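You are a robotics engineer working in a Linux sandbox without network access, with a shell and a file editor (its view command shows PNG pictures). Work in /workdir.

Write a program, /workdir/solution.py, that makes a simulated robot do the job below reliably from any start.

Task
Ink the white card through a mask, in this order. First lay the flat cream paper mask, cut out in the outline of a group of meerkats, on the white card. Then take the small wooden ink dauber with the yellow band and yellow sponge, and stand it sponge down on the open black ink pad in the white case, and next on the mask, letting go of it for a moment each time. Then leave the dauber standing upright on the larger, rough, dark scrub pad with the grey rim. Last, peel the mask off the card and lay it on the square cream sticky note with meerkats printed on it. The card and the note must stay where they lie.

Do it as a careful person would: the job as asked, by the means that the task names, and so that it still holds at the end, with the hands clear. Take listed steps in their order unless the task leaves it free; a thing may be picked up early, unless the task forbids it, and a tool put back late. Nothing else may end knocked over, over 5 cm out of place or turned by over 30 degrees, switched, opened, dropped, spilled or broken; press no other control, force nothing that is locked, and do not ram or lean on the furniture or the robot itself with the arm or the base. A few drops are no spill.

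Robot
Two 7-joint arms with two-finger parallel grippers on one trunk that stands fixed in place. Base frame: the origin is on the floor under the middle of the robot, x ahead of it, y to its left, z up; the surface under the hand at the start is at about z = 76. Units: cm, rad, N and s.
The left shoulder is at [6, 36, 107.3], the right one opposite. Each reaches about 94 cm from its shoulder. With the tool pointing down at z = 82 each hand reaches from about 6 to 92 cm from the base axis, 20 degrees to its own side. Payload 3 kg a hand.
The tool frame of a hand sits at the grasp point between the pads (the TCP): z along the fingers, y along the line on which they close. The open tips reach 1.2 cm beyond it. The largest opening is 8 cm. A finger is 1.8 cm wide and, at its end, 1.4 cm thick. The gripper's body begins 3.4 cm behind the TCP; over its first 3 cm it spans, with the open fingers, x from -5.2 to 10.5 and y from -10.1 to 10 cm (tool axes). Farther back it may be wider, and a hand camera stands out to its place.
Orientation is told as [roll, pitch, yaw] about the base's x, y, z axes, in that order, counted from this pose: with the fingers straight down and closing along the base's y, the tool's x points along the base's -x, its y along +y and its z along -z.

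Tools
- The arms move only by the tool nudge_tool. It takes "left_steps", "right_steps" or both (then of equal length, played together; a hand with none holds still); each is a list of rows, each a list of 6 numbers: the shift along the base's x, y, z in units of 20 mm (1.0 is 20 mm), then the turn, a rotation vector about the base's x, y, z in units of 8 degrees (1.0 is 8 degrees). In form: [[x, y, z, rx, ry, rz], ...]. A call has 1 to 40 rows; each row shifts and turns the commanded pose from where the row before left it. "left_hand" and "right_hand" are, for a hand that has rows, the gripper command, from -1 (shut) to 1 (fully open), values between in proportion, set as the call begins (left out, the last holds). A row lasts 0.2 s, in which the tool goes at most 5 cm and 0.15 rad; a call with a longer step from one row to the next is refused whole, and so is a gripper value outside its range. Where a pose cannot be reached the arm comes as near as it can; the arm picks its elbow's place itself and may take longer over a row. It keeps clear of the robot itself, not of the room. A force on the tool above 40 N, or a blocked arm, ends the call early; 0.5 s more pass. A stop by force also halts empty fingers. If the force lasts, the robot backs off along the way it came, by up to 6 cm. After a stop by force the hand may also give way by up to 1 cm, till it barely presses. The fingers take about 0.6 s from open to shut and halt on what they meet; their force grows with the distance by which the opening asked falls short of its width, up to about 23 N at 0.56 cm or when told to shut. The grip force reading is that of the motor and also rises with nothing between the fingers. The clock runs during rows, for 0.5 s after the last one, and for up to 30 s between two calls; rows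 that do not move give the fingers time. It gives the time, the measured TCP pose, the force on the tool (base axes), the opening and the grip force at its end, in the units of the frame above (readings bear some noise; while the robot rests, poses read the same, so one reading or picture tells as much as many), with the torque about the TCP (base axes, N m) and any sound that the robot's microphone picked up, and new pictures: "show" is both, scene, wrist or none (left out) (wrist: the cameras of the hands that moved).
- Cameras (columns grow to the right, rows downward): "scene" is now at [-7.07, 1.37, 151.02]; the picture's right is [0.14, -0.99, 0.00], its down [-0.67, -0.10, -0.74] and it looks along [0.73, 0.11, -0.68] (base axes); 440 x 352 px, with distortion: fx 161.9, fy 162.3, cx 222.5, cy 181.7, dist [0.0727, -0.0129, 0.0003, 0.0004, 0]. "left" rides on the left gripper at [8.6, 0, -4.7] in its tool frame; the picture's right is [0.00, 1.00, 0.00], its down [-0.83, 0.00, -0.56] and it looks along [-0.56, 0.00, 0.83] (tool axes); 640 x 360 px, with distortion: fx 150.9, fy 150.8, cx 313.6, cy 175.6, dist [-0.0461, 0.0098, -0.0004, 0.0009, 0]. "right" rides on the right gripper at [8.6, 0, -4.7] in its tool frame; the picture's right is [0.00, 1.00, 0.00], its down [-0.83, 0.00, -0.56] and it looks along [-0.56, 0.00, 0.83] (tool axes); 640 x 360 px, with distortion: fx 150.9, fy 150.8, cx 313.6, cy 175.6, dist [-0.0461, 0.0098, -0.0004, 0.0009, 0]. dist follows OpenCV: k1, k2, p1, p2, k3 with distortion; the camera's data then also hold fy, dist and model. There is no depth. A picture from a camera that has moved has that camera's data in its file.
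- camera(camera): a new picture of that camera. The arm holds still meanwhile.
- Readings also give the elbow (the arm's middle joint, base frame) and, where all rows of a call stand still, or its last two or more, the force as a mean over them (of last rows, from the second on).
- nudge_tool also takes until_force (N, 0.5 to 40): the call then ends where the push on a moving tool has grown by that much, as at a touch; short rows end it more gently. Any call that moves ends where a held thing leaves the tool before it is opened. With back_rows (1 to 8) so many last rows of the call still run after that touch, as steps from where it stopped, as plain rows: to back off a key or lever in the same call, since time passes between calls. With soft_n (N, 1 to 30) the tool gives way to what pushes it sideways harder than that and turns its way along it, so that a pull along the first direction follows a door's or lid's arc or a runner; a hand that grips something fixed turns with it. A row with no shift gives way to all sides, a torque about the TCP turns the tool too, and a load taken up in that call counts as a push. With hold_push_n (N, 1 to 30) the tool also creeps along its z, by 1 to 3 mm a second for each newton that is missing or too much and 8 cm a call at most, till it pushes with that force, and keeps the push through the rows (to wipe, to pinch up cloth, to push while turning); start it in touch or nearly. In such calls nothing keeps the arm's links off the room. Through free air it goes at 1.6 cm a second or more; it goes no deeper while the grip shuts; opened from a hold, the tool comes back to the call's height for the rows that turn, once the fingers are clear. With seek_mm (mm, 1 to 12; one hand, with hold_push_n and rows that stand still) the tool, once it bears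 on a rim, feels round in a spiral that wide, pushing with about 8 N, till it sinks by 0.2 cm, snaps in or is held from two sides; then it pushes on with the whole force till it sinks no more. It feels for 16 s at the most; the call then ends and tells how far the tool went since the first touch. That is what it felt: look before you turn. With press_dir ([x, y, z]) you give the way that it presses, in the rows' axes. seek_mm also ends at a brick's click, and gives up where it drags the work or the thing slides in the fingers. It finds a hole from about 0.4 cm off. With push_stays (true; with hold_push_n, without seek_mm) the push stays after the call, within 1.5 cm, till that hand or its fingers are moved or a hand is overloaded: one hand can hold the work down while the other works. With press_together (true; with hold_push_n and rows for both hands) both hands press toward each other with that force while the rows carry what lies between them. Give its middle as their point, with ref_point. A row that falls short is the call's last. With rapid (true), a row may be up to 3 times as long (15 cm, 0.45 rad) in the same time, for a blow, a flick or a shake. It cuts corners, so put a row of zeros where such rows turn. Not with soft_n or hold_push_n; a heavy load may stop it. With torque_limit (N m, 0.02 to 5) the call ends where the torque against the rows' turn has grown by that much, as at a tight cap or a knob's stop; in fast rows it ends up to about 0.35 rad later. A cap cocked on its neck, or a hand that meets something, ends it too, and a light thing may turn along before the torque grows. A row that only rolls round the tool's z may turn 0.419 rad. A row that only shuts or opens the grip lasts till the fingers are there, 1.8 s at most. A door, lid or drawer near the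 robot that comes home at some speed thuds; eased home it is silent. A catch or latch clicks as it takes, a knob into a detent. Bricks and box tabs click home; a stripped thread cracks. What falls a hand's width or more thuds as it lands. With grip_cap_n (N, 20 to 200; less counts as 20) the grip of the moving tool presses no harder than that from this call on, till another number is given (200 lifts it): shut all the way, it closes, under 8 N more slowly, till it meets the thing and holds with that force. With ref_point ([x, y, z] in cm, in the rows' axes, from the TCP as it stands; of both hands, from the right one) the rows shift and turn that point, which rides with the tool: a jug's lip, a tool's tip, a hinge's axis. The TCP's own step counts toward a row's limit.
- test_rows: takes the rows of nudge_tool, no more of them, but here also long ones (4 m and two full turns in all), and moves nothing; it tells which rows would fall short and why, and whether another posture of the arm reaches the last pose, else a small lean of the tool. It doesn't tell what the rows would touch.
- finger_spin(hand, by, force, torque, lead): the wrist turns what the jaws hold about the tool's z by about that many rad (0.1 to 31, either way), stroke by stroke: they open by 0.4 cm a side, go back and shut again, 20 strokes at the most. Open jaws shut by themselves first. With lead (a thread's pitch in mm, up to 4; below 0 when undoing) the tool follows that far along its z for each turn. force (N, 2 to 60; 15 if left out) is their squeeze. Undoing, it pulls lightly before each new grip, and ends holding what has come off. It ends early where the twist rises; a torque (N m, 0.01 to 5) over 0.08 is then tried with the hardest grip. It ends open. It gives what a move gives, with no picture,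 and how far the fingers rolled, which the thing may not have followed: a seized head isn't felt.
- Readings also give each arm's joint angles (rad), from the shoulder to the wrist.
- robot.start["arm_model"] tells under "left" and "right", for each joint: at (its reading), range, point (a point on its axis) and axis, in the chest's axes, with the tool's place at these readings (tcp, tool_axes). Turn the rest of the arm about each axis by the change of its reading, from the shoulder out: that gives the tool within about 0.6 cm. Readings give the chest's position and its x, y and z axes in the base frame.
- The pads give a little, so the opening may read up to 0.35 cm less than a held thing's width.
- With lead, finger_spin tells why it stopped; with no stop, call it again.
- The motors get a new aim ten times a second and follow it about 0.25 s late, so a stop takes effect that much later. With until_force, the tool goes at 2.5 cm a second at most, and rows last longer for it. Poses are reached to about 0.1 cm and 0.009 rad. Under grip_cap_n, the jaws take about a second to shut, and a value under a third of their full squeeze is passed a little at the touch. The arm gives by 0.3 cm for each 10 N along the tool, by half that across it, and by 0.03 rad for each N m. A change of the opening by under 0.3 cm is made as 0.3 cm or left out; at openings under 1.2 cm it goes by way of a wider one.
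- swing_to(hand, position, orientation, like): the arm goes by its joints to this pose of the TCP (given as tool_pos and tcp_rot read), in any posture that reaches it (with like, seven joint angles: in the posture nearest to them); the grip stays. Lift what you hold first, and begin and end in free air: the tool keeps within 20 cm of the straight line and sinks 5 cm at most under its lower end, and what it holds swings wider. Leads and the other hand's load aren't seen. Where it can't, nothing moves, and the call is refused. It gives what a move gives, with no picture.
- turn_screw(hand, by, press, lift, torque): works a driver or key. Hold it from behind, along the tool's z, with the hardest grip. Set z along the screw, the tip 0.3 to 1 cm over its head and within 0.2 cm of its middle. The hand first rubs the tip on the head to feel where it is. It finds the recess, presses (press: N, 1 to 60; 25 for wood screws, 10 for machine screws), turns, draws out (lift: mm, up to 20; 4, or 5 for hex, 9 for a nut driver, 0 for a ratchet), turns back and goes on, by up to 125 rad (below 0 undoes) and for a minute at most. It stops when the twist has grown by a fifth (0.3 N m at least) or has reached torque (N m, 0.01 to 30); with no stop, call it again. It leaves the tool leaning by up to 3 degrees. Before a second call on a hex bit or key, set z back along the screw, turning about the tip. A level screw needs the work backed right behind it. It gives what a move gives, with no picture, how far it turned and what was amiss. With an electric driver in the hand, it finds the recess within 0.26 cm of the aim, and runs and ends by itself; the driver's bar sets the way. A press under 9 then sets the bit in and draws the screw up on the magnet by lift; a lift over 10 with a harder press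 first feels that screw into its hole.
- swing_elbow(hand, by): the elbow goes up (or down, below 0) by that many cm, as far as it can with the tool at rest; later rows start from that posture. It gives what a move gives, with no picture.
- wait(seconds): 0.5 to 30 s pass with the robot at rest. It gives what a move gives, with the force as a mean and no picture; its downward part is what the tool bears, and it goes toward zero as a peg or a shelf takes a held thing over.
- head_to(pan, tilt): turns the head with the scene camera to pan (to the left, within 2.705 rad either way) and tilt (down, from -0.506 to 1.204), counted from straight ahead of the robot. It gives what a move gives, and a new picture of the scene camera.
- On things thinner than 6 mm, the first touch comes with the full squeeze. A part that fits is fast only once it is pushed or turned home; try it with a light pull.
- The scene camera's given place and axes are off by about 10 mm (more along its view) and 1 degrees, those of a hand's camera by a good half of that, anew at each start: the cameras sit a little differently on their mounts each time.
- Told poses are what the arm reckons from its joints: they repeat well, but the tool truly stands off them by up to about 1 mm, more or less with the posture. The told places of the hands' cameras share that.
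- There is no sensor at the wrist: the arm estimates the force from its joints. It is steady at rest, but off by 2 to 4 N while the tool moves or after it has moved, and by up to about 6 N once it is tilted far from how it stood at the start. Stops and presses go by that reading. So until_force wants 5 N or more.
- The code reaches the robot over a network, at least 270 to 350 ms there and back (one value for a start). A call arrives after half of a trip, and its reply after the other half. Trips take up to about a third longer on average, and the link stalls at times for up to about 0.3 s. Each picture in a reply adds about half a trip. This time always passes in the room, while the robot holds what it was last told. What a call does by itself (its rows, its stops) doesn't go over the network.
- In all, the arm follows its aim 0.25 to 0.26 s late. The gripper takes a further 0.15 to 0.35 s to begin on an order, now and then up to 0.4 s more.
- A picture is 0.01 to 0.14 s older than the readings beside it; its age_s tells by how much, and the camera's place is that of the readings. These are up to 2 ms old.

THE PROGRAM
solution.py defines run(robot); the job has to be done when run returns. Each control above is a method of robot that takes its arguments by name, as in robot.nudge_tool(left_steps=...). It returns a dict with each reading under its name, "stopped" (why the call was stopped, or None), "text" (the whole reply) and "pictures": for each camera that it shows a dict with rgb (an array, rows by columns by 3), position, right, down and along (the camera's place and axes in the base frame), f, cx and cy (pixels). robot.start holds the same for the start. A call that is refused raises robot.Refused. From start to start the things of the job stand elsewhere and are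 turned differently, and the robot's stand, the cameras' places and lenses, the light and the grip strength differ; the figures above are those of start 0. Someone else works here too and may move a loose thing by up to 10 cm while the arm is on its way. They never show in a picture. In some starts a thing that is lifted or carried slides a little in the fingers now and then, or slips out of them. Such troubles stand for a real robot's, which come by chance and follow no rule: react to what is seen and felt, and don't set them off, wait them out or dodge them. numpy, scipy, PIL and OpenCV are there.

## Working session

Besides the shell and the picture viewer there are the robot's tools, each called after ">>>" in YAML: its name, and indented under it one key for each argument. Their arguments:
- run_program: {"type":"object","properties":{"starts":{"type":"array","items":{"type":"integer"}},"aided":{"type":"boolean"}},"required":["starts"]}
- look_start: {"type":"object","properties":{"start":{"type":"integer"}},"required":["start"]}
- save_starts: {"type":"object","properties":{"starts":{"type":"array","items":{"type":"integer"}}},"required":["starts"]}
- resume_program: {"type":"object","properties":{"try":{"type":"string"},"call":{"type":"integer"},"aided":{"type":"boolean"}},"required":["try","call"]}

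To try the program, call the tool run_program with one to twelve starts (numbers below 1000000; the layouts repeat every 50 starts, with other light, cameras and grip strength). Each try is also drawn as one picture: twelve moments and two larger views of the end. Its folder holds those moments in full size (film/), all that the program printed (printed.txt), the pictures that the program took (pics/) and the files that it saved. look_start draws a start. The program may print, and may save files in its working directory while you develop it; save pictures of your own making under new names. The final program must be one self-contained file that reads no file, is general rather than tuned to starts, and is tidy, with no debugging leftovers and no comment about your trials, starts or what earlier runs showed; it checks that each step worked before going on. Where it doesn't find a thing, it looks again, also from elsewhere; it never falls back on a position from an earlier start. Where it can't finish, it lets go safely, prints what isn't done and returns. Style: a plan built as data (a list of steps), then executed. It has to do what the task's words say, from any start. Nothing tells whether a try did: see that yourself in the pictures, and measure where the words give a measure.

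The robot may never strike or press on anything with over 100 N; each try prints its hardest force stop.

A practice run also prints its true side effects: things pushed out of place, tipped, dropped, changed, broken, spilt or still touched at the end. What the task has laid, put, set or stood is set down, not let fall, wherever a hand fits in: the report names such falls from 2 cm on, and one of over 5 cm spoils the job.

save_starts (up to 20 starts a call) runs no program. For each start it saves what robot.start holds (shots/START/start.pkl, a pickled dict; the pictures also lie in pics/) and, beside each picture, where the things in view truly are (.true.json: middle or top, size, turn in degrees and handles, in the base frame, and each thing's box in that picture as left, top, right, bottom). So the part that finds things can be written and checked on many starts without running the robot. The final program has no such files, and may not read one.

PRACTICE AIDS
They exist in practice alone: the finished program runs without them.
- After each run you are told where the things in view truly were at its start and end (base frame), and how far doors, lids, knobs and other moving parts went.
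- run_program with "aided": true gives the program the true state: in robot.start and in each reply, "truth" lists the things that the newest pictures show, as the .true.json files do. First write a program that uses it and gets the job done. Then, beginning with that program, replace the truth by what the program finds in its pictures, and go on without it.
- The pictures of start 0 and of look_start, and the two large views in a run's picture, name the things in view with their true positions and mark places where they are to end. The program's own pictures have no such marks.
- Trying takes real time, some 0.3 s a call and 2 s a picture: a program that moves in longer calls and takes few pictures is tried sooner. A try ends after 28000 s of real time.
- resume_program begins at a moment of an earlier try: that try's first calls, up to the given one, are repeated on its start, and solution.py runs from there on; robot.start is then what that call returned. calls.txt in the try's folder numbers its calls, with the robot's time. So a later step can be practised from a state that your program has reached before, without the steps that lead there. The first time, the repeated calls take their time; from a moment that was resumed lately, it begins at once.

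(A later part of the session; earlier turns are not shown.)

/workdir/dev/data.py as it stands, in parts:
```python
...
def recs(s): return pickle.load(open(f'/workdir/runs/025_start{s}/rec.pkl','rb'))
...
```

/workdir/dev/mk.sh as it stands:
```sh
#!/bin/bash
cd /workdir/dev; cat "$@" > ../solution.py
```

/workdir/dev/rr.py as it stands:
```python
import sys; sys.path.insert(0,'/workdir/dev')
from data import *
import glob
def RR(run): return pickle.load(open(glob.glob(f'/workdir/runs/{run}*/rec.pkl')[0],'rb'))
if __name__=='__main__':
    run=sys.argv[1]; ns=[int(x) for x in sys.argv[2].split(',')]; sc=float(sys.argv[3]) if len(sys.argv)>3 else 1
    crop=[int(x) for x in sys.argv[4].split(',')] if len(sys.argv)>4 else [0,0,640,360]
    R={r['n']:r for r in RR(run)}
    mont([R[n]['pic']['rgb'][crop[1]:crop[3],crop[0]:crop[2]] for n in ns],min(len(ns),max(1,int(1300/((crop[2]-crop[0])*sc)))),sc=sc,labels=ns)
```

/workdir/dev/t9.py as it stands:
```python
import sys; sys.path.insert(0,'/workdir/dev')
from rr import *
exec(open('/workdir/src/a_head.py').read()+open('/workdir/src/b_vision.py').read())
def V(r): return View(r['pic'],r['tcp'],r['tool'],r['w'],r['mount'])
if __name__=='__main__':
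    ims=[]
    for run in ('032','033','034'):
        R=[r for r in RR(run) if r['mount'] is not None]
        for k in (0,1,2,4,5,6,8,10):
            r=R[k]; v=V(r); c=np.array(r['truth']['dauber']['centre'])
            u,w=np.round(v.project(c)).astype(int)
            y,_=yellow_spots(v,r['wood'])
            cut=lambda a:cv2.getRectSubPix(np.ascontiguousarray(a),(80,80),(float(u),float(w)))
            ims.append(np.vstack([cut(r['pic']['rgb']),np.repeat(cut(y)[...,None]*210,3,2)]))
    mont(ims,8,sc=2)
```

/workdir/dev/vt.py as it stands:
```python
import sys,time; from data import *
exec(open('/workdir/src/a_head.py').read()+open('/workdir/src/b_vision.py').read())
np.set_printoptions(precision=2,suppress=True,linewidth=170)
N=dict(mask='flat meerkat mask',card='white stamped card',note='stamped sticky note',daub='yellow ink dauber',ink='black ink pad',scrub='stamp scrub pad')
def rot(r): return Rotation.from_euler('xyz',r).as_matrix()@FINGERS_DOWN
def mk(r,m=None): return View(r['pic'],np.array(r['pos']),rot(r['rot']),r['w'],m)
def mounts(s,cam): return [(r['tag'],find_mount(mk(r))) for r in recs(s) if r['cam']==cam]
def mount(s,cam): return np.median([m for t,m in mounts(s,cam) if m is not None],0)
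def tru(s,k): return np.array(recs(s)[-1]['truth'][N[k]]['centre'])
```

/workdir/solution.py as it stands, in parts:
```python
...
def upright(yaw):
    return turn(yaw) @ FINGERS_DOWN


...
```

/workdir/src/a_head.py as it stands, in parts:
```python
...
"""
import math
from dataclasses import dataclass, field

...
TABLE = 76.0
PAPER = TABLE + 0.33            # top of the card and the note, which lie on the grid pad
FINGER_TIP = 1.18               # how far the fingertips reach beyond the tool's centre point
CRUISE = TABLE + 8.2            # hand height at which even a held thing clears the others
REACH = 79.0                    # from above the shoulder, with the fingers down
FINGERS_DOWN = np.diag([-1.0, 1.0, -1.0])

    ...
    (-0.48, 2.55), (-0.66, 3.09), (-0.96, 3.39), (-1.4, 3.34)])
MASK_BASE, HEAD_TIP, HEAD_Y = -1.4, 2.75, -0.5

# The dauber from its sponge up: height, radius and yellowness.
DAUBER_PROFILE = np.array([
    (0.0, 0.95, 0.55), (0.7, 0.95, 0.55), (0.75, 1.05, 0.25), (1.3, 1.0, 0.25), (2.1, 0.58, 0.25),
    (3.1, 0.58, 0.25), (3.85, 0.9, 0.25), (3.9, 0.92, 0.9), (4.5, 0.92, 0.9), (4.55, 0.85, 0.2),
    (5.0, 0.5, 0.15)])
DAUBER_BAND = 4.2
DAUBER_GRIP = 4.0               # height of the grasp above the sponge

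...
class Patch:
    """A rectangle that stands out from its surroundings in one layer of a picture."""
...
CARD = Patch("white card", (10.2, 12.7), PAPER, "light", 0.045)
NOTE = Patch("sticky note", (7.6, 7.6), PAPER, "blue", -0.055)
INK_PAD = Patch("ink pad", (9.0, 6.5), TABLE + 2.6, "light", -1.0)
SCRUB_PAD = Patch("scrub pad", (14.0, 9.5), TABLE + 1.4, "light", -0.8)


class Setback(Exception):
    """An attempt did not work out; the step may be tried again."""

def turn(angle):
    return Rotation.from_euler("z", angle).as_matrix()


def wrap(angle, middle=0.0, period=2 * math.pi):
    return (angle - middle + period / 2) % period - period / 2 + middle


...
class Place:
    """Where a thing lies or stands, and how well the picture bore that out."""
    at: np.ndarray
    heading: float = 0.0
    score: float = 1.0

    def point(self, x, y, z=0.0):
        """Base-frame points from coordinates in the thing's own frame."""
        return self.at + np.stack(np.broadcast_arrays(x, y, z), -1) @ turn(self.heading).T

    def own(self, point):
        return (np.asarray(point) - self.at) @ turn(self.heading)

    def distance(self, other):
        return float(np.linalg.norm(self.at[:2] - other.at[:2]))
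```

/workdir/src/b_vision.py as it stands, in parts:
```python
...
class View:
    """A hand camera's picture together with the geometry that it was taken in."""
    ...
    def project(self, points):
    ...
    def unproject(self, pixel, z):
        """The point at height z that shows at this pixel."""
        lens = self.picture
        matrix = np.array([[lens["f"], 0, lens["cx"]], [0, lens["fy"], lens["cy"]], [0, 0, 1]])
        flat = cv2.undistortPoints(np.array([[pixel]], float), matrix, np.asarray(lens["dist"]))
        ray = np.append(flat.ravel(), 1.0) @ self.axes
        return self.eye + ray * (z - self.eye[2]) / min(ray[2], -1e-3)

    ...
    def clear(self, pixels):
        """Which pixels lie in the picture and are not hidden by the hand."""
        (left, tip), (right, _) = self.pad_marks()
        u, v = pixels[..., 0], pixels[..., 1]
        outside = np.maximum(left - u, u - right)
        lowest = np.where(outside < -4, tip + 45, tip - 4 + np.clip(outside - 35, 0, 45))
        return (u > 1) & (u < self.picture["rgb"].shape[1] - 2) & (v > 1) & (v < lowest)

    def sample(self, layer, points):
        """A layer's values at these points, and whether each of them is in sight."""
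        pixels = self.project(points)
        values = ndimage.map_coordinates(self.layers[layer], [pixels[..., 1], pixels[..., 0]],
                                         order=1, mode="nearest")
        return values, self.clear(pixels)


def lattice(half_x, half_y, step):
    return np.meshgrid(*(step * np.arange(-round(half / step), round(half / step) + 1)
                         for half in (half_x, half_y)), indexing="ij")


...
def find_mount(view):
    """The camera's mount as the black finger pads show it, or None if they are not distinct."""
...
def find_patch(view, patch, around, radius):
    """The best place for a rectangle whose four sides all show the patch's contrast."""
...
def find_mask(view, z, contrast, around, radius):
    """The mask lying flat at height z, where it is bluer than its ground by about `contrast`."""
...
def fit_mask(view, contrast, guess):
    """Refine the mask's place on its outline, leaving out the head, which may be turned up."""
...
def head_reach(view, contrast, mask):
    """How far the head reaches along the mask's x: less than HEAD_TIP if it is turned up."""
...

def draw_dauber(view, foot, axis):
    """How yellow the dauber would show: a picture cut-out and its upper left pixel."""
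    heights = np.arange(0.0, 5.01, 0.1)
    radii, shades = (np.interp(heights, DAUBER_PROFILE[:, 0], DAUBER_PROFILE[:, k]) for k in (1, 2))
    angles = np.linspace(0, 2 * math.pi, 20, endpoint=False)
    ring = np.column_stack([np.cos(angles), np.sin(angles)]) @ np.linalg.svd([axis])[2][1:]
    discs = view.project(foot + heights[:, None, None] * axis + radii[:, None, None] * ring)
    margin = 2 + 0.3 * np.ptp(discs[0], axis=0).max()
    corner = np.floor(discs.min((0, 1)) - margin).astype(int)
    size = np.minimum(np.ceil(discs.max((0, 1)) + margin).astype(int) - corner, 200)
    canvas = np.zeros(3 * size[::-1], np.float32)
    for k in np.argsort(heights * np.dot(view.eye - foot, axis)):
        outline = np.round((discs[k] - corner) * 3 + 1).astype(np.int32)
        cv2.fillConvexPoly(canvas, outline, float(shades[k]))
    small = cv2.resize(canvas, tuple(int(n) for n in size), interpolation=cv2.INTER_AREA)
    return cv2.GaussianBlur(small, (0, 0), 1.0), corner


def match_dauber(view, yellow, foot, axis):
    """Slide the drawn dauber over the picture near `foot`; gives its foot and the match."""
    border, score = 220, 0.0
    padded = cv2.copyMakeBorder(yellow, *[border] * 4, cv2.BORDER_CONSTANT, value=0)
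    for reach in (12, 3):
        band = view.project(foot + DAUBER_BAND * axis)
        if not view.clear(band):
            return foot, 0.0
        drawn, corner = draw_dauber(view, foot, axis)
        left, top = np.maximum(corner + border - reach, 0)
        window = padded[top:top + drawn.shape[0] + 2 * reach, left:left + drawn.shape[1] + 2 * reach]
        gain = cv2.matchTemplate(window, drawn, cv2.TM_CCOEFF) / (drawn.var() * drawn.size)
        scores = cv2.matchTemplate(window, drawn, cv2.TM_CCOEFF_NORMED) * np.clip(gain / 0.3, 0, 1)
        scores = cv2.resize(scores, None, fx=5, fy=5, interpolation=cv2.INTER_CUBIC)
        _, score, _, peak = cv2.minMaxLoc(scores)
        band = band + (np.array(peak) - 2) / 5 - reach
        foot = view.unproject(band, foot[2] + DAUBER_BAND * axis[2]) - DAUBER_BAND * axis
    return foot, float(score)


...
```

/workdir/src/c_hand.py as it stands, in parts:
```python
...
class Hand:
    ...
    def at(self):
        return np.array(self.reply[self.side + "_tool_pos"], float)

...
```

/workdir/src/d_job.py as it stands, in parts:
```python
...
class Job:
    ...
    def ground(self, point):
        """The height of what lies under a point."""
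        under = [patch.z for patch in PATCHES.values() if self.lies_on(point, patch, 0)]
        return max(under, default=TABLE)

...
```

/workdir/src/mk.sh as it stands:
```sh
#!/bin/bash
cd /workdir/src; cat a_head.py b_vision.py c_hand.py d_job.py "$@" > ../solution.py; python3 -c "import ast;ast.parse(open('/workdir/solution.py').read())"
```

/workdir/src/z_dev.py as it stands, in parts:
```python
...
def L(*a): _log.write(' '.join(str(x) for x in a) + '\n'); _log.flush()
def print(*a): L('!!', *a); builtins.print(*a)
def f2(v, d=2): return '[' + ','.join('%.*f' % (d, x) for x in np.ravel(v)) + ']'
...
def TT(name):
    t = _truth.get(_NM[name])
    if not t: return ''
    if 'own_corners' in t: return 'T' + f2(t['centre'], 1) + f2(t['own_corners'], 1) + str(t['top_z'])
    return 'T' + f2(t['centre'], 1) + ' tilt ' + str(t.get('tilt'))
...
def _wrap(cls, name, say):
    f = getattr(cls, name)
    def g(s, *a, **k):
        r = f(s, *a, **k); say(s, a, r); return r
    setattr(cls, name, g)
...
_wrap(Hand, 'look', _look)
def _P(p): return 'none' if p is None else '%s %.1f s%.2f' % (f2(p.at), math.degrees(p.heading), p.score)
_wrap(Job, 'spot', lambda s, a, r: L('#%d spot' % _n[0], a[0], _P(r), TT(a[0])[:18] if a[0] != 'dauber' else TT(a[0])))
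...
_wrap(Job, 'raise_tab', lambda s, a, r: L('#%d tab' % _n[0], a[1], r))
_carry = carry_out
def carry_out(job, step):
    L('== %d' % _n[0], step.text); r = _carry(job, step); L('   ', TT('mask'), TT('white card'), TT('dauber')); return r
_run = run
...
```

```bash
cd /workdir/src; python3 - <<'E'
s=open('a_head.py').read()
a=s.index('DAUBER_PROFILE = '); b=s.index('DAUBER_GRIP')
s=s[:a]+'''DAUBER_PROFILE = np.array([
    (0.0, 0.9, 1.0), (0.1, 0.97, 1.0), (0.62, 0.97, 1.0), (0.68, 1.02, 0.5), (1.1, 1.0, 0.5),
    (1.6, 0.6, 0.5), (2.8, 0.58, 0.5), (3.95, 0.87, 0.5), (4.0, 0.89, 1.0), (4.6, 0.86, 1.0),
    (4.65, 0.8, 0.5), (5.0, 0.45, 0.5)])
DAUBER_MIDDLE, DAUBER_BAND, DAUBER_RADIUS = 2.5, 4.3, 0.95
'''+s[b:]
s=s.replace("from dataclasses import dataclass, field","from dataclasses import dataclass, replace")
s=s.replace("    score: float = 1.0\n","    score: float = 1.0\n    fallen: bool = False\n")
s=s.replace("FINGERS_DOWN = ","UP = np.array([0.0, 0.0, 1.0])\nFINGERS_DOWN = ")
open('a_head.py','w').write(s)
s=open('b_vision.py').read()
a=s.index('def match_dauber')
s=s[:a]+'''def match_dauber(view, yellow, place):
    """Slide the drawn dauber over the picture near a place; gives the place where it fits best."""
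    axis = turn(place.heading)[:, 0] if place.fallen else UP
    start = place.point(-DAUBER_MIDDLE, 0, DAUBER_RADIUS) if place.fallen else place.at
    foot, border, score = start, 220, 0.0
    padded = cv2.copyMakeBorder(yellow, *[border] * 4, cv2.BORDER_CONSTANT, value=0)
    for reach in (12, 3):
        band = view.project(foot + DAUBER_BAND * axis)
        if not view.clear(band):
            return replace(place, score=0.0)
        drawn, corner = draw_dauber(view, foot, axis)
        left, top = np.maximum(corner + border - reach, 0)
        window = padded[top:top + drawn.shape[0] + 2 * reach, left:left + drawn.shape[1] + 2 * reach]
        gain = cv2.matchTemplate(window, drawn, cv2.TM_CCOEFF) / (drawn.var() * drawn.size)
        scores = cv2.matchTemplate(window, drawn, cv2.TM_CCOEFF_NORMED) * np.clip(gain / 0.5, 0, 1)
        scores = cv2.resize(scores, None, fx=5, fy=5, interpolation=cv2.INTER_CUBIC)
        _, score, _, peak = cv2.minMaxLoc(scores)
        band = band + (np.array(peak) - 2) / 5 - reach
        foot = view.unproject(band, foot[2] + DAUBER_BAND * axis[2]) - DAUBER_BAND * axis
    return replace(place, at=place.at + foot - start, score=float(score))


def yellow_spots(view, wood):
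    """How much yellower than the table's wood each pixel is, up to 1, and where that peaks."""
    yellow = np.clip(view.layers["yellow"] - wood - 0.03, 0, None).astype(np.float32) / 0.3
    lit = np.clip((np.exp(view.layers["light"]) - 25) / 20, 0, 1)
    smooth = cv2.GaussianBlur(yellow * lit, (0, 0), 1.2)
    rows, columns = np.nonzero((smooth == ndimage.maximum_filter(smooth, 9)) & (smooth > 0.5))
    spots = np.column_stack([columns, rows]).astype(float)
    return np.minimum(yellow, 1) * lit, spots[view.clear(spots)]


def find_dauber(view, wood, ground, around, radius):
    """The dauber, standing or fallen; `ground` gives the height of what lies under a point."""
    yellow, spots = yellow_spots(view, wood)

    def under(spot, height):
        for z in (INK_PAD.z, SCRUB_PAD.z, PAPER, TABLE):
            point = view.unproject(spot, z + height) - height * UP
            if ground(point) >= z:
                break
        return point

    guesses = []
    for spot in spots:
        guesses.append(Place(under(spot, DAUBER_BAND)))
        band = under(spot, DAUBER_RADIUS)
        guesses += [Place(band - (DAUBER_BAND - DAUBER_MIDDLE) * turn(heading)[:, 0], heading,
                          fallen=True) for heading in np.radians(np.arange(0, 360, 20))]
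    best = max((match_dauber(view, yellow, guess) for guess in guesses
                if np.linalg.norm(guess.at[:2] - around[:2]) < radius),
               key=score_of, default=Place(around, score=0.0))
    if best.fallen:
        headings = best.heading + np.radians(np.arange(-12, 13, 3) + [[0], [180]]).ravel()
        best = max((match_dauber(view, yellow, replace(best, heading=heading))
                    for heading in headings), key=score_of)
    return best
'''
open('b_vision.py','w').write(s)
E
cd ../dev; cat > t12.py <<'E'
from t9 import *
import vt,time
from multiprocessing import Pool
def ev(v,wood,c,tilt,tag):
    z0=c[2]-(2.5 if tilt<10 else 1.0); z0=min((76,76.33,77.4,78.6),key=lambda z:abs(z-z0))
    g=lambda p: z0 if np.linalg.norm(p[:2]-c[:2])<4 else 76.
    z0=[z for z in (TABLE,PAPER,SCRUB_PAD.z,INK_PAD.z) if abs(z-z0)<0.01][0]
    t=time.time(); rad=1.2*(v.tcp[2]-76)+5
    p=find_dauber(v,wood,g,v.tcp,max(rad,15)); dt=time.time()-t
    return tag,np.linalg.norm((p.at-c)[:2]),p.score,p.fallen,tilt>10,math.degrees(p.heading)%360,np.linalg.norm((c-v.tcp)[:2])<rad and bool(v.clear(v.project(c))),v.tcp[2]-c[2],dt,p.at
def job(a):
    out=[]
    if isinstance(a,int):
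        for cam in ('left','right'):
            ms=[m for t,m in vt.mounts(a,cam) if m is not None]
            if not ms: continue
            m=np.median(ms,0); rs=[r for r in recs(a) if r['cam']==cam]
            wood=np.median([np.median(vt.mk(r).layers['yellow'][:130]) for r in rs[:3]])
            for r in rs: out.append(ev(View(r['pic'],np.array(r['pos']),vt.rot(r['rot']),r['w'],m),wood,vt.tru(a,'daub'),0,f"{a} {cam} {r['tag']}"))
    else:
        for r in RR(a)[:60]:
            t=r['truth']['dauber']
            if r['mount'] is None or not t or 1.5<r['w']<1.9: continue
            out.append(ev(V(r),r['wood'],np.array(t['centre']),t['tilt'],f"{a} {r['n']}"))
    return out
if __name__=='__main__':
    O=sum(Pool(8).map(job,STARTS+['032','033','034','030_start0','030_start5','030_start14','030_start22']),[])
    pickle.dump(O,open('/tmp/O.pkl','wb'))
    hit=[o for o in O if o[1]<1.5 and o[3]==o[4]]
    print(len(O),len(hit),'time',np.mean([o[8] for o in O]),max(o[8] for o in O))
    for nm,f in (('close',lambda o:o[7]<8),('far',lambda o:o[7]>=8)):
        for fl in (False,True):
            s=[o[2] for o in hit if f(o) and o[4]==fl]; print(nm,fl,len(s),np.round(np.percentile(s,[0,5,25,50]),2))
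    print('false',[(o[0],round(o[1],1),round(o[2],2),o[3]) for o in sorted([o for o in O if not(o[1]<1.5 and o[3]==o[4])],key=lambda o:-o[2])[:14]])
    print('missed in sight',len([o for o in O if o[6] and not(o[1]<1.5 and o[3]==o[4])]))
    for a in ('032','033','034'): print(a,[round(o[5]) for o in hit if o[0].startswith(a)])
E
nproc; time OMP_NUM_THREADS=1 python3 t12.py
```

```text
2
399 171 time 0.6259898231143043 13.87960410118103
close False 43 [0.76 0.88 0.9  0.92]
close True 29 [0.89 0.9  0.93 0.95]
far False 73 [0.55 0.86 0.92 0.94]
far True 26 [0.89 0.9  0.94 0.95]
false [('2 right R1', np.float64(0.5), 0.83, True), ('2 right R1w', np.float64(35.3), 0.81, True), ('13 left start', np.float64(86.0), 0.78, True), ('2 left L1', np.float64(65.1), 0.78, True), ('26 left start', np.float64(81.6), 0.77, True), ('030_start14 155', np.float64(41.0), 0.74, True), ('9 left start', np.float64(78.6), 0.74, True), ('2 left L1w', np.float64(64.1), 0.74, False), ('030_start22 135', np.float64(36.8), 0.74, True), ('030_start0 168', np.float64(53.3), 0.73, True), ('030_start22 60', np.float64(49.1), 0.73, True), ('030_start0 139', np.float64(53.3), 0.72, True), ('13 right R2', np.float64(68.5), 0.72, True), ('030_start0 24', np.float64(49.6), 0.72, True)]
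missed in sight 3
032 [31, 34, 29, 31, 31, 31, 31, 31, 29, 31, 31, 31, 31, 31, 31]
033 [357, 357, 357, 357, 357, 354, 357, 357, 357, 354, 354, 354, 354, 354, 357]
034 [20, 17, 20, 17, 20, 20, 17, 20, 20, 17, 20, 203, 17, 17, 17]<string>:321: RuntimeWarning: invalid value encountered in divide
<string>:321: RuntimeWarning: invalid value encountered in divide

real	0m39.851s
user	1m15.277s
sys	0m2.518s
```

```bash
cd /workdir/src; cp -r ../src ../src_v1; python3 - <<'E'
s=open('a_head.py').read()
s=s.replace('''def turn(angle):''','''class Slip(Setback):
    """What a hand held has left its fingers, about over `point`."""

    def __init__(self, thing, point):
        super().__init__(f"the {thing} slipped out of the fingers")
        self.thing, self.point = thing, point


def turn(angle):''')
s=s.replace("import math\n","import contextlib\nimport math\n")
s=s.replace('''SCRUB_PAD = Patch("scrub pad", (14.0, 9.5), TABLE + 1.4, "light", -0.8)
''','''SCRUB_PAD = Patch("scrub pad", (14.0, 9.5), TABLE + 1.4, "light", -0.8)
PATCHES = {patch.name: patch for patch in (CARD, NOTE, INK_PAD, SCRUB_PAD)}
MASK, DAUBER, SPARE_SPOT = "mask", "dauber", "spare spot"
''')
open('a_head.py','w').write(s)
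s=open('b_vision.py').read()
s=s.replace("/ (drawn.var() * drawn.size)","/ (drawn.var() * drawn.size + 1e-6)")
s=s.replace('''def draw_dauber(''','''def shading(view, place):
    """How dark print and ink make the paper round a place."""
    values = view.sample("light", place.point(*lattice(1.2, 2.4, 0.1)))[0]
    return ndimage.gaussian_filter(np.percentile(values, 80) - values, 3)


def draw_dauber(''')
open('b_vision.py','w').write(s)
E
cat > c_hand.py <<'E'
# ---------------------------------------------------------------- moving

def facing(yaw, lean=0.0):
    """The tool with its fingers down, turned by `yaw` and leaning over to its camera's side."""
    return turn(yaw) @ FINGERS_DOWN @ Rotation.from_euler("y", -lean).as_matrix()


class Hand:
    """One arm with its gripper and its camera."""

    def __init__(self, robot, side):
        self.robot, self.side, self.reply = robot, side, robot.start
        self.outward = 1 if side == "left" else -1
        self.yaw = -self.outward * math.pi / 2      # at work the camera looks in from outside
        self.mount = self.wood = self.view = self.load = None

    @property
    def at(self):
        return np.array(self.reply[self.side + "_tool_pos"], float)

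    @property
    def tool(self):
        angles = self.reply[self.side + "_tcp_rot"]
        return Rotation.from_euler("xyz", angles).as_matrix() @ FINGERS_DOWN

    @property
    def opening(self):
        return float(self.reply[self.side + "_gripper_width"])

    def yaw_of(self, tool):
        """A tool's yaw, counted within the one full turn that the wrist allows."""
        return wrap(math.atan2(-tool[0, 1], tool[1, 1]), -self.outward * math.pi / 3)

    def look(self):
        self.play([np.zeros(3)], show="wrist")
        picture = self.reply["pictures"][self.side]
        self.view = View(picture, self.at, self.tool, self.opening, self.mount)
        return self.view

    def within_reach(self, point):
        """The nearest point at the same height that the hand reaches with its fingers down."""
        shoulder = np.array([6.0, 36.0 * self.outward, point[2]])
        distance = np.linalg.norm(point - shoulder)
        return shoulder + (point - shoulder) * min(1.0, REACH / distance)

    def play(self, shifts, spin=(0, 0, 0), opening=None, **options):
        """Run one row for each shift, sharing out the rotation vector `spin` among them."""
        share = np.asarray(spin) / len(shifts) / math.radians(8)
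        options[self.side + "_steps"] = [[*map(float, np.asarray(shift) / 2), *map(float, share)]
                                         for shift in shifts]
        if opening is not None:
            options[self.side + "_hand"] = opening / 4 - 1
        try:
            self.reply = self.robot.nudge_tool(**options)
        except self.robot.Refused as refusal:
            raise Setback(f"a move was refused: {refusal}") from refusal
        stop = self.reply["stopped"] or ""
        if self.load and "left the tool" in stop or self.load == DAUBER and self.opening < 0.8:
            thing, self.load = self.load, None
            raise Slip(thing, np.append(self.at[:2], TABLE))
        if stop and "until_force" not in options:
            raise Setback(f"the {self.side} hand was {stop}")

    def move(self, to, tool=None, opening=None, pace=4.0, within=0.3):
        """Go straight to a pose, at most `pace` cm a row; tells whether the hand got there."""
        tool = self.tool if tool is None else tool
        for share in (1.0, 0.7, 0.7):
            shift = share * (to - self.at)
            spin = share * Rotation.from_matrix(tool @ self.tool.T).as_rotvec()
            rows = math.ceil(max(np.linalg.norm(shift) / pace, np.linalg.norm(spin) / 0.13, 2))
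            rows = min(rows, 40)
            self.play([shift / rows] * rows, spin, opening)
            askew = Rotation.from_matrix(tool @ self.tool.T).magnitude()
            if np.linalg.norm(to - self.at) < within and askew < 0.1:
                return True
        return False

    def go(self, to, tool=None, **options):
        if not self.move(to, tool, **options):
            raise Setback(f"the {self.side} hand does not reach {np.round(to, 1)}")

    def rise(self, height):
        if self.at[2] < height - 0.3:
            self.move(np.append(self.at[:2], height), pace=1.5, within=1.0)

    def travel(self, to, tool, opening=None):
        """Go to a pose over the top of everything on the table; tells whether the hand got there."""
        to = self.within_reach(np.asarray(to, float))
        self.rise(CRUISE)
        start, over = self.at, np.append(to[:2], max(to[2], CRUISE))
        first, last = self.yaw_of(self.tool), self.yaw_of(tool)
        stages = math.ceil(abs(last - first) / 2.0)
        pace = 2.5 if self.load else 4.0
        for stage in range(1, stages):
            self.move(start + (over - start) * stage / stages,
                      facing(first + (last - first) * stage / stages), opening, pace, within=2.0)
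        arrived = self.move(over, tool, opening, pace, within=1.0)
        return arrived and (to[2] >= CRUISE or self.move(to, tool, pace=1.5))

    def grip(self, *openings):
        for opening in openings:
            self.play([np.zeros(3)] * 4, opening=opening)

    def release(self, *openings):
        self.load = None
        self.grip(*openings)

    def touch(self, depth, ease=0.0):
        """Sink until something is felt, then ease off upward."""
        self.play([-0.125 * UP] * math.ceil(depth / 0.125) + [np.zeros(3)] * 2, until_force=5)
        if not self.reply["stopped"]:
            raise Setback(f"the {self.side} hand felt nothing under it")
        if ease:
            self.play([ease / 2 * UP] * 2)

    def park(self):
        self.travel((40, 38 * self.outward, 100), facing(0))


E
cat > d_job.py <<'E'
# ---------------------------------------------------------------- the job

# Close looks at a thing: how far beyond it, to its side and above it the hand stands.
FLAT_LOOKS = ((3, 0, 11.5), (3, 3, 10), (2, -3, 12), (4, 5, 13), (3, 0, 9))
DAUBER_LOOKS = ((0, 0, 8.5), (4, 2, 10), (1, -3, 11))
# Where a hand searches: x, y counted outward, z and whether the camera looks in from the side.
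OVERVIEW = ((62, 16, 100, 0), (38, 22, 100, 0), (34, 2, 96, 0), (50, 38, 98, 0), (74, 20, 94, 0))
LOW_SWEEP = tuple((x, y, 91, 1) for x in (62, 48, 74) for y in (4, 16, -10, 28))
LEAN = 0.35                     # as far as a hand can lean and still clear the low things


def mask_contrast(z):
    """The cream mask is bluer than the table's wood and less blue than paper."""
    return 0.2 if z < PAPER - 0.1 else -0.08


class Job:
    def __init__(self, robot):
        self.hands = {side: Hand(robot, side) for side in ("left", "right")}
        self.hand = self.helper = None
        self.seen = {}

    def use(self, side):
        """Work with this hand from now on, with the other out of its way."""
        if self.hand is not self.hands[side]:
            self.helper = self.hands["left" if side == "right" else "right"]
            self.helper.park()
            self.hand = self.hands[side]
        if self.hand.mount is None:
            self.calibrate()

    def calibrate(self):
        """Find the camera's true mount from the fingertips, and the colour of the wood."""
        hand, mounts = self.hand, []
        for x, y, z in ((32, 12, 88), (32, 28, 88), (40, 0, 87), (30, 40, 90)):
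            hand.travel((x, y * hand.outward, z), facing(0))
            for opening in (8.0, 6.0, 4.0):
                hand.grip(opening)
                mounts += [mount for mount in [find_mount(hand.look())] if mount is not None]
            agreeing = [mount for mount in mounts
                        if np.linalg.norm((mount - np.median(mounts, 0))[:3]) < 0.15]
            if len(agreeing) >= 3:
                hand.mount = np.mean(agreeing, 0)
                hand.wood = float(np.median(hand.view.layers["yellow"][:130]))
                return
        raise Setback(f"the {hand.side} camera does not show its fingertips clearly")

    # ------------------------------------------------------------ finding things

    def lies_on(self, point, patch, margin):
        """Whether a point is at least `margin` inside a patch, as that was last seen."""
        return (patch.name in self.seen and
                all(np.abs(self.seen[patch.name].own(point)[:2]) < np.array(patch.size) / 2 - margin))

    def ground(self, point):
        """The height of what lies under a point."""
        under = [patch.z for patch in PATCHES.values() if self.lies_on(point, patch, 0)]
        return max(under, default=TABLE)

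    def spot(self, name, view, around, radius):
        """The thing's place in this view, if it shows there well enough."""
        if name == MASK:
            places = [find_mask(view, z, mask_contrast(z), around, radius) for z in (TABLE, PAPER)]
            places, enough = [p for p in places if not self.lies_on(p.at, NOTE, 0)], 0.8
        elif name == DAUBER:
            places, enough = [find_dauber(view, self.hand.wood, self.ground, around, radius)], 0.82
        else:
            places, enough = [find_patch(view, PATCHES[name], around, radius)], 0.47
        return max((p for p in places if p.score >= enough), key=score_of, default=None)

    def inspect(self, name, guess):
        """Look closely where the thing is thought to be, following it if it is near by."""
        hand = self.hand
        looks = list(DAUBER_LOOKS if name == DAUBER else FLAT_LOOKS)
        for _ in range(len(looks) + 2):
            beyond, aside, above = looks[0]
            stand = Place(guess.at, hand.yaw).point(beyond, aside * hand.outward, above)
            hand.travel(stand, facing(hand.yaw))
            place = self.spot(name, hand.look(), guess.at, 14)
            if place is None:
                looks.pop(0)
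                if not looks:
                    break
            elif place.distance(guess) < 2.5:
                self.seen[name] = place
                return place
            guess = place or guess
        return None

    def guesses(self, name):
        """Places worth a close look: where the thing was last, then what a search turns up."""
        hand = self.hand
        if name in self.seen:
            yield self.seen[name]
        for x, y, z, sideways in LOW_SWEEP if name in (CARD.name, NOTE.name) else OVERVIEW:
            hand.travel((x, y * hand.outward, z), facing(hand.yaw * sideways))
            place = self.spot(name, hand.look(), hand.at, 1.2 * (z - TABLE) + 5)
            if place:
                yield place

    def locate(self, name):
        for guess in self.guesses(name):
            place = self.inspect(name, guess)
            if place:
                return place
        raise Setback(f"the {name} is not to be seen")

    # ------------------------------------------------------------ the dauber

    def in_the_way(self, place):
        """Whether the hand would hit a dauber at this place when it reaches for the mask."""
        x, y = self.seen[MASK].own(place.at)[:2]
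        return -12.5 < x < 15 and -13.5 < y < 7.5

    def spare_spot(self):
        """A bare piece of table near the dauber and out of the way."""
        hand = self.hand
        spots = [Place(np.array([x, y * hand.outward, TABLE]))
                 for x in (32, 38, 44, 50) for y in range(-2, 41, 6)]
        for spot in sorted(spots, key=self.seen[DAUBER].distance):
            if self.in_the_way(spot) or self.ground(spot.at) > TABLE:
                continue
            hand.travel(Place(spot.at, hand.yaw).point(3, 0, 11.5), facing(hand.yaw))
            values, seen = hand.look().sample("yellow", spot.point(*lattice(3.4, 3.4, 0.2)))
            if seen.all() and np.abs(ndimage.uniform_filter(values, 5) - hand.wood).max() < 0.09:
                return spot
        raise Setback("there is no free spot for the dauber")

    def straddle(self, point, tool, opening):
        """Lower the open fingers round a fallen dauber; tells whether they got down beside it."""
        hand = self.hand
        if not hand.travel(point + 4.4 * UP, tool, opening):
            return False
        hand.touch(3.6, ease=0.2)
        return hand.at[2] < point[2] + 2.55

    def free_dauber(self, dauber):
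        """Move a dauber that has fallen too close to something, by its waist or by its ends."""
        hand, spot = self.hand, self.spare_spot()
        for quarter, opening in ((0, 3.2), (1, 6.6)):
            tool = facing(wrap(dauber.heading + quarter * math.pi / 2, hand.yaw, math.pi))
            if self.straddle(dauber.at, tool, opening):
                hand.grip(0.0)
                hand.load, self.seen[DAUBER] = DAUBER, spot
                hand.travel(spot.at + 2.8 * UP, tool)
                hand.touch(2.2, ease=0.1)
                hand.release(opening)
                return self.locate(DAUBER)
        raise Setback("the fingers do not get round the dauber")

    def take_fallen_dauber(self, dauber):
        """Grip the band from a lean; the sponge's end, should that be met instead, is thicker."""
        hand = self.hand
        for heading in (dauber.heading, dauber.heading + math.pi):
            band = Place(dauber.at, heading).point(DAUBER_BAND - DAUBER_MIDDLE + 0.25, 0)
            if not self.straddle(band, facing(heading + math.pi, LEAN), 3.6):
                break
            hand.grip(2.6, 0.0)
            if 1.4 < hand.opening < 1.93:
                return True
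            hand.grip(3.6)
        return False

    def take_dauber(self):
        """Grip the dauber; gives the tool and the height at which it will then stand upright."""
        hand, dauber = self.hand, self.locate(DAUBER)
        if dauber.fallen:
            if not (self.take_fallen_dauber(dauber)
                    or self.take_fallen_dauber(self.free_dauber(self.locate(DAUBER)))):
                raise Setback("the fingers do not get hold of the fallen dauber")
            grasp = facing(-hand.yaw, LEAN - math.pi / 2), DAUBER_BAND + 0.3
        else:
            grasp = facing(hand.yaw), DAUBER_GRIP
            hand.go(dauber.at + 7.0 * UP, grasp[0], opening=5.0, pace=1.5)
            hand.go(dauber.at + DAUBER_GRIP * UP, pace=0.75)
            hand.grip(2.6, 0.0)
            if not 1.0 < hand.opening < 2.4:
                raise Setback("the fingers missed the dauber")
        hand.load = DAUBER
        return grasp

    def stand_dauber(self, side, target):
        """Stand the dauber on a thing and let go of it."""
        self.use(side)
        hand = self.hand
        if target == SPARE_SPOT:
            goal = self.spare_spot()
        elif target not in self.seen:
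            self.locate(target)
        tool, height = self.take_dauber()
        if target != SPARE_SPOT:
            goal = self.locate(target)
        foot = hand.within_reach(goal.point(*INK_SPOT) if target == MASK else goal.at)
        if not hand.travel(foot + (height + 1.6) * UP, tool):
            raise Setback(f"the {hand.side} hand does not reach the {target}")
        hand.touch(2.4, ease=0.1)
        hand.release(2.6, 5.0)
        self.seen[DAUBER] = Place(foot)
        hand.move(hand.at - 3.0 * tool[:, 2], pace=1.0)
        hand.rise(foot[2] + 8.5)
        dauber = self.locate(DAUBER)
        if dauber.fallen or dauber.distance(Place(foot)) > 0.9:
            raise Setback(f"the dauber does not stand on the {target}")

    # ------------------------------------------------------------ the mask

    @staticmethod
    def across(heading, dip=0.0):
        """The tool with its fingers closing along a heading; `dip` lowers the finger ahead."""
        return Rotation.from_rotvec(dip * turn(heading)[:, 1]).as_matrix() @ facing(heading + math.pi / 2)

    def hover(self, mask):
        """The mask's exact place and its head's reach, from between the open fingers."""
        hand, contrast = self.hand, mask_contrast(mask.at[2])
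        hand.move(mask.point(0.75, HEAD_Y, 4.0), self.across(mask.heading), 4.8, pace=1.5)
        view = hand.look()
        exact = fit_mask(view, contrast, mask)
        if exact.score < 0.8 or exact.distance(mask) > 1.5:
            raise Setback("the mask is not where it was seen")
        self.seen[MASK] = exact
        return exact, head_reach(view, contrast, exact)

    def raise_tab(self, mask, bite):
        """Catch the head's edge with the far fingertip and sweep it up and back."""
        hand = self.hand
        start = mask.point(HEAD_TIP + 0.4 - hand.opening / 2, HEAD_Y, FINGER_TIP + 0.55)
        hand.move(start, self.across(mask.heading, 0.008), pace=1.0, within=0.15)
        hand.touch(1.5)
        run_up = mask.own(hand.at)[0] + hand.opening / 2 - HEAD_TIP + bite
        sweep = [(-run_up / 4, 0, 0)] * 4 + [(-0.08, 0, 0.05)] * 2 + [(-0.07, 0, 0.07)] * 4
        floor = hand.at[2]
        hand.play(np.array(sweep) @ turn(mask.heading).T)
        hand.play(np.array([(0.15, 0, 0)] * 2 + [(0, 0, 0.5)] * 2) @ turn(mask.heading).T)
        return floor

    def peel(self, mask, reach, height):
        """Pinch the tab by its faces and peel the mask back over its base."""
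        hand, tool = self.hand, self.across(mask.heading)
        tab = mask.point(reach - 0.1, HEAD_Y)
        hand.move(np.append(tab[:2], height + 1.0), tool, opening=1.4, pace=1.0)
        hand.grip(1.4)
        hand.move(np.append(tab[:2], height), tool, pace=0.3, within=0.09)
        hand.grip(0.9, 0.5, 0.1)
        hand.load = MASK
        pull = [(-0.07, 0, 0.1)] * 6 + [(-0.2, 0, 0.27)] * 12 + [(-0.1, 0, 0.3)] * 8
        hand.play(np.array(pull) @ turn(mask.heading).T)

    @contextlib.contextmanager
    def card_held_down(self):
        """Press the card down near its edge with the other hand's shut fingertips."""
        helper, spot = self.helper, self.seen[CARD.name].point(1.0, 5.2 * self.helper.outward)
        try:
            if not helper.travel(spot + 2.4 * UP, facing(helper.yaw, LEAN), 0.0):
                raise Setback(f"the {helper.side} hand does not reach the card")
            helper.touch(1.8)
            helper.play([np.zeros(3)] * 6, hold_push_n=6, push_stays=True, press_dir=[0, 0, -1])
            yield
        finally:
            helper.move(helper.at - 3.0 * helper.tool[:, 2], pace=1.0)
            helper.park()

    def take_mask(self):
        hand, mask = self.hand, self.locate(MASK)
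        hand.travel(mask.point(0.75, HEAD_Y, 4.0), self.across(mask.heading), 4.8)
        floor = mask.at[2] + FINGER_TIP + 0.05
        with self.card_held_down() if self.lies_on(mask.at, CARD, -3) else contextlib.nullcontext():
            for bite, gap in ((0.12, 0.17), (0.2, 0.12), (0.05, 0.07), (0.3, 0.17), (0.15, 0.02)):
                mask, reach = self.hover(mask)
                if reach > HEAD_TIP - 0.25:
                    floor = self.raise_tab(mask, bite)
                    mask, reach = self.hover(mask)
                if reach <= HEAD_TIP - 0.25:
                    self.peel(mask, reach, floor + gap)
                    if fit_mask(hand.look(), mask_contrast(mask.at[2]), mask).score < 0.75:
                        return
                    hand.load = None
        raise Setback("the mask does not come up")

    def put_mask(self, goal):
        """Set the hanging mask's base down and swing the tab about it to just over the paper."""
        hand, length = self.hand, 3.52
        angles = np.linspace(math.radians(48), math.asin(0.45 / length), 13)
        arc = goal.point(MASK_BASE + length * np.cos(angles), HEAD_Y,
                         FINGER_TIP + length * np.sin(angles))
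        hand.travel(arc[0] + 1.5 * UP, self.across(goal.heading))
        hand.go(arc[0], pace=0.4, within=0.25)
        hand.play(np.diff(arc, axis=0))
        hand.release(0.4, 1.0, 2.0)
        self.seen[MASK] = goal
        hand.play([0.4 * UP] * 5)

    def make_room(self, side):
        """Stand the dauber aside if it is in the way at the mask."""
        self.use(side)
        self.locate(MASK)
        if self.in_the_way(self.locate(DAUBER)):
            self.stand_dauber(side, SPARE_SPOT)

    def mask_to_card(self, side):
        self.use(side)
        self.locate(CARD.name)
        self.take_mask()
        self.put_mask(self.locate(CARD.name))
        if not self.lies_on(self.locate(MASK).at, CARD, 3.0):
            raise Setback("the mask does not lie on the card")

    def mask_to_note(self, side):
        self.use(side)
        note = self.locate(NOTE.name)
        bare = shading(self.hand.view, Place(note.point(NOTE_FLAT, 0), note.heading))
        self.take_mask()
        note = self.locate(NOTE.name)
        goal = Place(note.point(NOTE_FLAT, 0), note.heading)
        self.put_mask(goal)
        self.locate(NOTE.name)
        self.blot = (shading(self.hand.view, goal) - bare).max()
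        if self.blot < 0.1:
            raise Setback("the mask does not lie on the note")

    def let_go(self):
        """Set down what a hand still holds, and bring the hand up."""
        hand = self.hand
        if hand is None:
            return
        if hand.load == MASK:
            self.put_mask(self.seen[MASK])
        elif hand.load == DAUBER:
            dauber = self.seen[DAUBER]
            hand.travel(dauber.at + 5.6 * UP, facing(hand.yaw))
            hand.touch(4.6, ease=0.1)
            hand.release(2.6, 5.0)
        hand.rise(CRUISE + 3)


@dataclass(frozen=True)
class Step:
    text: str
    action: object
    arguments: tuple = ()
    attempts: int = 6


PLAN = [
    Step("make room round the mask", Job.make_room, ("right",)),
    Step("lay the mask on the card", Job.mask_to_card, ("right",)),
    Step("stand the dauber on the ink pad", Job.stand_dauber, ("right", INK_PAD.name)),
    Step("stand the dauber on the mask", Job.stand_dauber, ("right", MASK)),
    Step("leave the dauber on the scrub pad", Job.stand_dauber, ("left", SCRUB_PAD.name)),
    Step("lay the mask on the sticky note", Job.mask_to_note, ("right",)),
]


def carry_out(job, step):
    for _ in range(step.attempts):
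        try:
            step.action(job, *step.arguments)
            return True
        except Setback as setback:
            print(f"{step.text}: {setback}")
            if isinstance(setback, Slip):
                job.seen[setback.thing] = Place(setback.point)
            with contextlib.suppress(Setback):
                job.let_go()
    return False


def run(robot):
    job = Job(robot)
    for number, step in enumerate(PLAN):
        if not carry_out(job, step):
            print("Not done:", "; ".join(left.text for left in PLAN[number:]))
            break
    for hand in job.hands.values():
        with contextlib.suppress(Setback):
            hand.park()
E
python3 - <<'E'
s=open('a_head.py').read()
s=s.replace("MASK_BASE, HEAD_TIP, HEAD_Y = -1.4, 2.75, -0.5\n","""MASK_BASE, HEAD_TIP, HEAD_Y = -1.4, 2.75, -0.5
INK_SPOT = (0.0, -0.35)         # on the mask, with the sponge's rim reaching through to the card
NOTE_FLAT = -1.1                # the middle of the note's flat part; its far end curls up
""")
open('a_head.py','w').write(s)
s=open('z_dev.py').read()
s=s.replace("""def _P(p): return 'none' if p is None else '%s %.1f s%.2f' % (f2(p.at), math.degrees(p.heading), p.score)""","""def _P(p): return 'none' if p is None else '%s %.1f s%.2f%s' % (f2(p.at), math.degrees(p.heading), p.score, ' FALLEN' if p.fallen else '')""")
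s=s.replace("""L('   ', TT('mask'), TT('white card'), TT('dauber')); return r""","""L('   ', TT('mask'), TT('white card')[:43], TT('dauber'), 'blot %.2f' % getattr(job, 'blot', -1)); return r""")
s=s.replace("""_carry = carry_out""","""_wrap(Job, 'straddle', lambda s, a, r: L('#%d straddle' % _n[0], r, '%.2f' % (s.hand.at[2] - a[0][2])))
_wrap(Job, 'take_dauber', lambda s, a, r: L('#%d gripped' % _n[0], 'w%.2f' % s.hand.opening))
_carry = carry_out""")
open('z_dev.py','w').write(s)
E
cat > ../dev/from.sh <<'E'
#!/bin/bash
# from.sh k : build a dev program that begins at plan step k
cd /workdir/src; printf "\nPLAN = PLAN[$1:]\n$2\n" > /tmp/from.py; ./mk.sh z_dev.py /tmp/from.py
E
chmod +x ../dev/from.sh; ../dev/from.sh 5 "_u=Job.use\ndef use(s,side):\n    first=s.hand is None\n    _u(s,side)\n    if first: s.locate(CARD.name)\nJob.use=use"; python3 -m pyflakes ../solution.py 2>&1 | head
```

```text
python3.13: No module named pyflakes
```

>>> resume_program:
  try: "030_start0"
  call: 134
  aided: true

```text
start 0: the program ran to its end; ended at 468 s after 98 calls; force stops 6, the hardest at 44 N; side effects: none; picture: runs/035_start0/film.png
truly, at the start (base frame, cm): flat meerkat mask middle [51.4, -10.0, 76.0], its own corners [[50.0, -6.6, 76.0], [50.0, -13.4, 76.0], [53.9, -11.2, 76.0], [54.1, -10.1, 76.0]], 100% lying open; white stamped card middle [65.9, -4.5, 76.3], its own corners [[60.8, 1.9, 76.3], [60.8, -10.8, 76.3], [71.0, -10.8, 76.3], [71.0, 1.9, 76.3]], 100% lying open; yellow ink dauber middle [63.8, -45.7, 78.5], turned -142.0 degrees; black ink pad middle [79.3, -26.2, 77.7], turned -84.0 degrees; stamp scrub pad middle [36.5, 32.1, 76.7], turned 49.0 degrees; stamped sticky note middle [63.8, -19.3, 76.5], its own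 corners [[60.0, -15.5, 76.3], [60.0, -23.1, 76.3], [67.6, -23.1, 76.8], [67.5, -15.5, 76.8]], 100% lying open; cream card middle [61.5, -56.0, 76.0], its own corners [[57.5, -51.0, 76.0], [58.1, -61.4, 76.0], [65.5, -61.1, 76.0], [64.9, -50.6, 76.0]], 100% lying open; ink pad lid middle [79.3, -26.2, 76.7], turned -84.0 degrees; lid of the red ink pad middle [74.7, -55.0, 77.7], turned to -0.0 degrees (shut 0.0, open 170.0); meerkat stamp middle [79.1, -0.6, 78.3], turned -87.0 degrees; grid paper pad middle [71.7, -12.1, 76.1], turned -90.0 degrees; red ink pad middle [75.0, -55.0, 76.7], turned -90.0 degrees; large acrylic block middle [79.8, -1.1, 77.1], turned -86.0 degrees; blue card middle [61.0, -70.0, 76.0], its own corners [[57.7, -64.5, 76.0], [56.9, -75.0, 76.0], [64.3, -75.5, 76.0], [65.0, -65.0, 76.0]], 100% lying open; blue cap middle [81.0, 33.0, 77.6], turned -90.0 degrees; blue ink cube middle [81.0, 33.0, 76.8], turned -90.0 degrees
truly, at the end (base frame, cm): flat meerkat mask middle [66.3, -4.5, 76.4], its own corners [[64.8, -1.2, 76.4], [65.1, -7.9, 76.4], [68.0, -5.6, 76.8], [68.0, -4.5, 76.9]], 100% lying open; white stamped card middle [66.1, -4.4, 76.3], its own corners [[61.1, 1.9, 76.3], [61.0, -10.8, 76.3], [71.2, -10.8, 76.3], [71.2, 1.9, 76.3]], 100% lying open; yellow ink dauber middle [36.5, 32.2, 79.9], turned -141.0 degrees; black ink pad middle [79.3, -26.2, 77.7], turned -84.0 degrees; stamp scrub pad middle [36.5, 32.1, 76.7], turned 49.0 degrees; stamped sticky note middle [63.8, -19.3, 76.5], its own corners [[60.0, -15.5, 76.3], [60.0, -23.1, 76.3], [67.6, -23.1, 76.8], [67.5, -15.5, 76.8]], 100% lying open; disc magnet middle [61.3, 53.6, 77.4], turned -90.0 degrees; disc magnet middle [64.0, 53.6, 77.4], turned -90.0 degrees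; cream card middle [61.5, -56.0, 76.0], its own corners [[57.5, -51.0, 76.0], [58.1, -61.4, 76.0], [65.5, -61.1, 76.0], [64.9, -50.6, 76.0]], 100% lying open; stamping press middle [70.5, 60.0, 77.3], turned -90.0 degrees; lid of the red ink pad middle [74.7, -55.0, 77.7], turned to -0.0 degrees (shut 0.0, open 170.0); red cap middle [79.0, 40.0, 77.6], turned -90.0 degrees
truly, parts that move: lid of the red ink pad turns from 0 (shut) to 170 (open) degrees: -0 at the start, -0 to -0 on the way, -0 at the end; lid of the blue ink pad turns from 0 (shut) to 170 (open) degrees: -0 at the start, -0 to -0 on the way, -0 at the end
lay the mask on the sticky note: the left hand was stopped in row 4 (right hand): the force on the tool passed its limit at 43 N (the readings are from after the stop) (hand on the other arm); the commanded pose is now the measured one
lay the mask on the sticky note: the left hand was stopped in row 4 (left hand): the force on the tool passed its limit at 42 N (the readings are from after the stop) (hand on the other arm); the commanded pose is now the measured one
lay the mask on the sticky note: the left hand was stopped in row 4 (right hand): the force on the tool passed its limit at 44 N (the readings are from after the stop) (hand on the other arm); the commanded pose is now the measured one
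lay the mask on the sticky note: the left hand was stopped in row 4 (left hand): the force on the tool passed its limit at 42 N (the readings are from after the stop) (hand on the other arm); the commanded pose is now the measured one
lay the mask on the sticky note: the left hand was stopped in row 4 (right hand): the force on the tool passed its limit at 44 N (the readings are from after the stop) (hand on the other arm); the commanded pose is now the measured one
lay the mask on the sticky note: the left hand was stopped in row 4 (left hand): the force on the tool passed its limit at 42 N (the readings are from after the stop) (hand on the other arm); the commanded pose is now the measured one
Not done: lay the mask on the sticky note
```

```bash
cd /workdir; grep -B6 -A2 -m1 'other arm' runs/035_start0/log.txt | cut -c1-130
```

```text
  .21 t316 r13 [66.25,-1.48,87.82] [-0.002,0.007,1.569] F[-1,-1,-2] w4.00 g0  
  .22 t316 r1 [66.25,-1.50,87.82] [-0.003,0.005,1.565] F[-1,-1,-2] w4.00 g0  
#22 spot mask [66.26,-4.56,76.33] 2.2 s0.95 T[66.3,-4.5,76.4][
  .23 t319 r2 [67.04,-5.04,84.15] [0.000,-0.002,1.613] F[-0,-1,-0] w4.81 g0  
  .24 t321 r3 [67.04,-5.01,80.34] [0.000,-0.002,1.604] F[-0,-1,-0] w4.81 g0  
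  .25 t325 l13 [67.44,1.06,84.18] [0.005,-0.365,-1.573] F[-1,11,-1] w0.00 g18  
  .26 t327 l4 [67.55,0.13,80.99] [0.007,-0.405,-1.572] F[0,0,0] w0.00 g18 STOP stopped in row 4 (right hand): the force on the too
  .27 t328 l3 [67.56,1.53,83.78] [0.014,-0.389,-1.572] F[0,-0,0] w0.00 g18  
  .28 t330 l2 [67.56,1.54,84.15] [0.012,-0.389,-1.573] F[1,0,-1] w0.00 g18  
```

```bash
cd /workdir; cat > dev/g2.py <<'E'

def run(robot):
    R=Hand(robot,'right'); Lh=Hand(robot,'left')
    R.travel((68.0,-16,88),facing(math.pi/2),1.4)
    for name,tool in (('A30',facing(-math.pi/2,0.52)),('B48',facing(math.pi/2,-0.84)),('A30y',facing(-math.pi/2+0.35,0.52))):
        Lh.travel((64,8,88.1),tool,0.0); Lh.go(np.array([64,0,88.1]),tool)
        out=[]
        for dx,dz,lean in ((6,0,0),(6,2.6,0),(4,0,0),(2,0,0),(0,0,0),(-2.3,0,0),(-2.3,2.6,0),(2.6,6,0),(6,0,0.2),(0,0,0.2),(-2.3,0,0.2)):
            R.move(np.array([64+dx,-10,88+dz]),facing(math.pi/2,lean))
            R.play([(0,0.25,0)]*32+[(0,0,0)]*2,until_force=5)
            out.append('(%g,%g,%g) %.1f%s'%(dx,dz,lean,-R.at[1],'' if R.reply['stopped'] else '*'))
            R.move(np.array([64+dx,-10,88+dz]))
        print(name,' '.join(out))
E
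cat src/a_head.py src/b_vision.py src/c_hand.py dev/g2.py > solution.py; python3 - <<'E'
import re
t=open('/workdir/layouts.txt').read()
out=[]
for b in re.split(r'\n(?=\d+ L)',t):
    c=re.search(r'white stamped card \[([-\d.]+), ([-\d.]+)',b); s=re.search(r'scrub pad \[([-\d.]+), ([-\d.]+)',b)
    if c and s: out.append((round(float(s[1])-float(c[1])),round(float(s[2])-float(c[2])),int(b.split()[0])))
print(sorted(out,key=lambda o:o[0]**2+o[1]**2)[:14])
E
```

```text
[(-16, 7, 39), (-21, 8, 11), (-2, 23, 9), (-1, 24, 5), (-4, 24, 13), (-5, 24, 23), (-10, 23, 1), (-25, 6, 12), (-5, 26, 14), (-22, 15, 20), (-22, 15, 22), (-24, 13, 38), (-15, 23, 16), (-26, 10, 31)]
```

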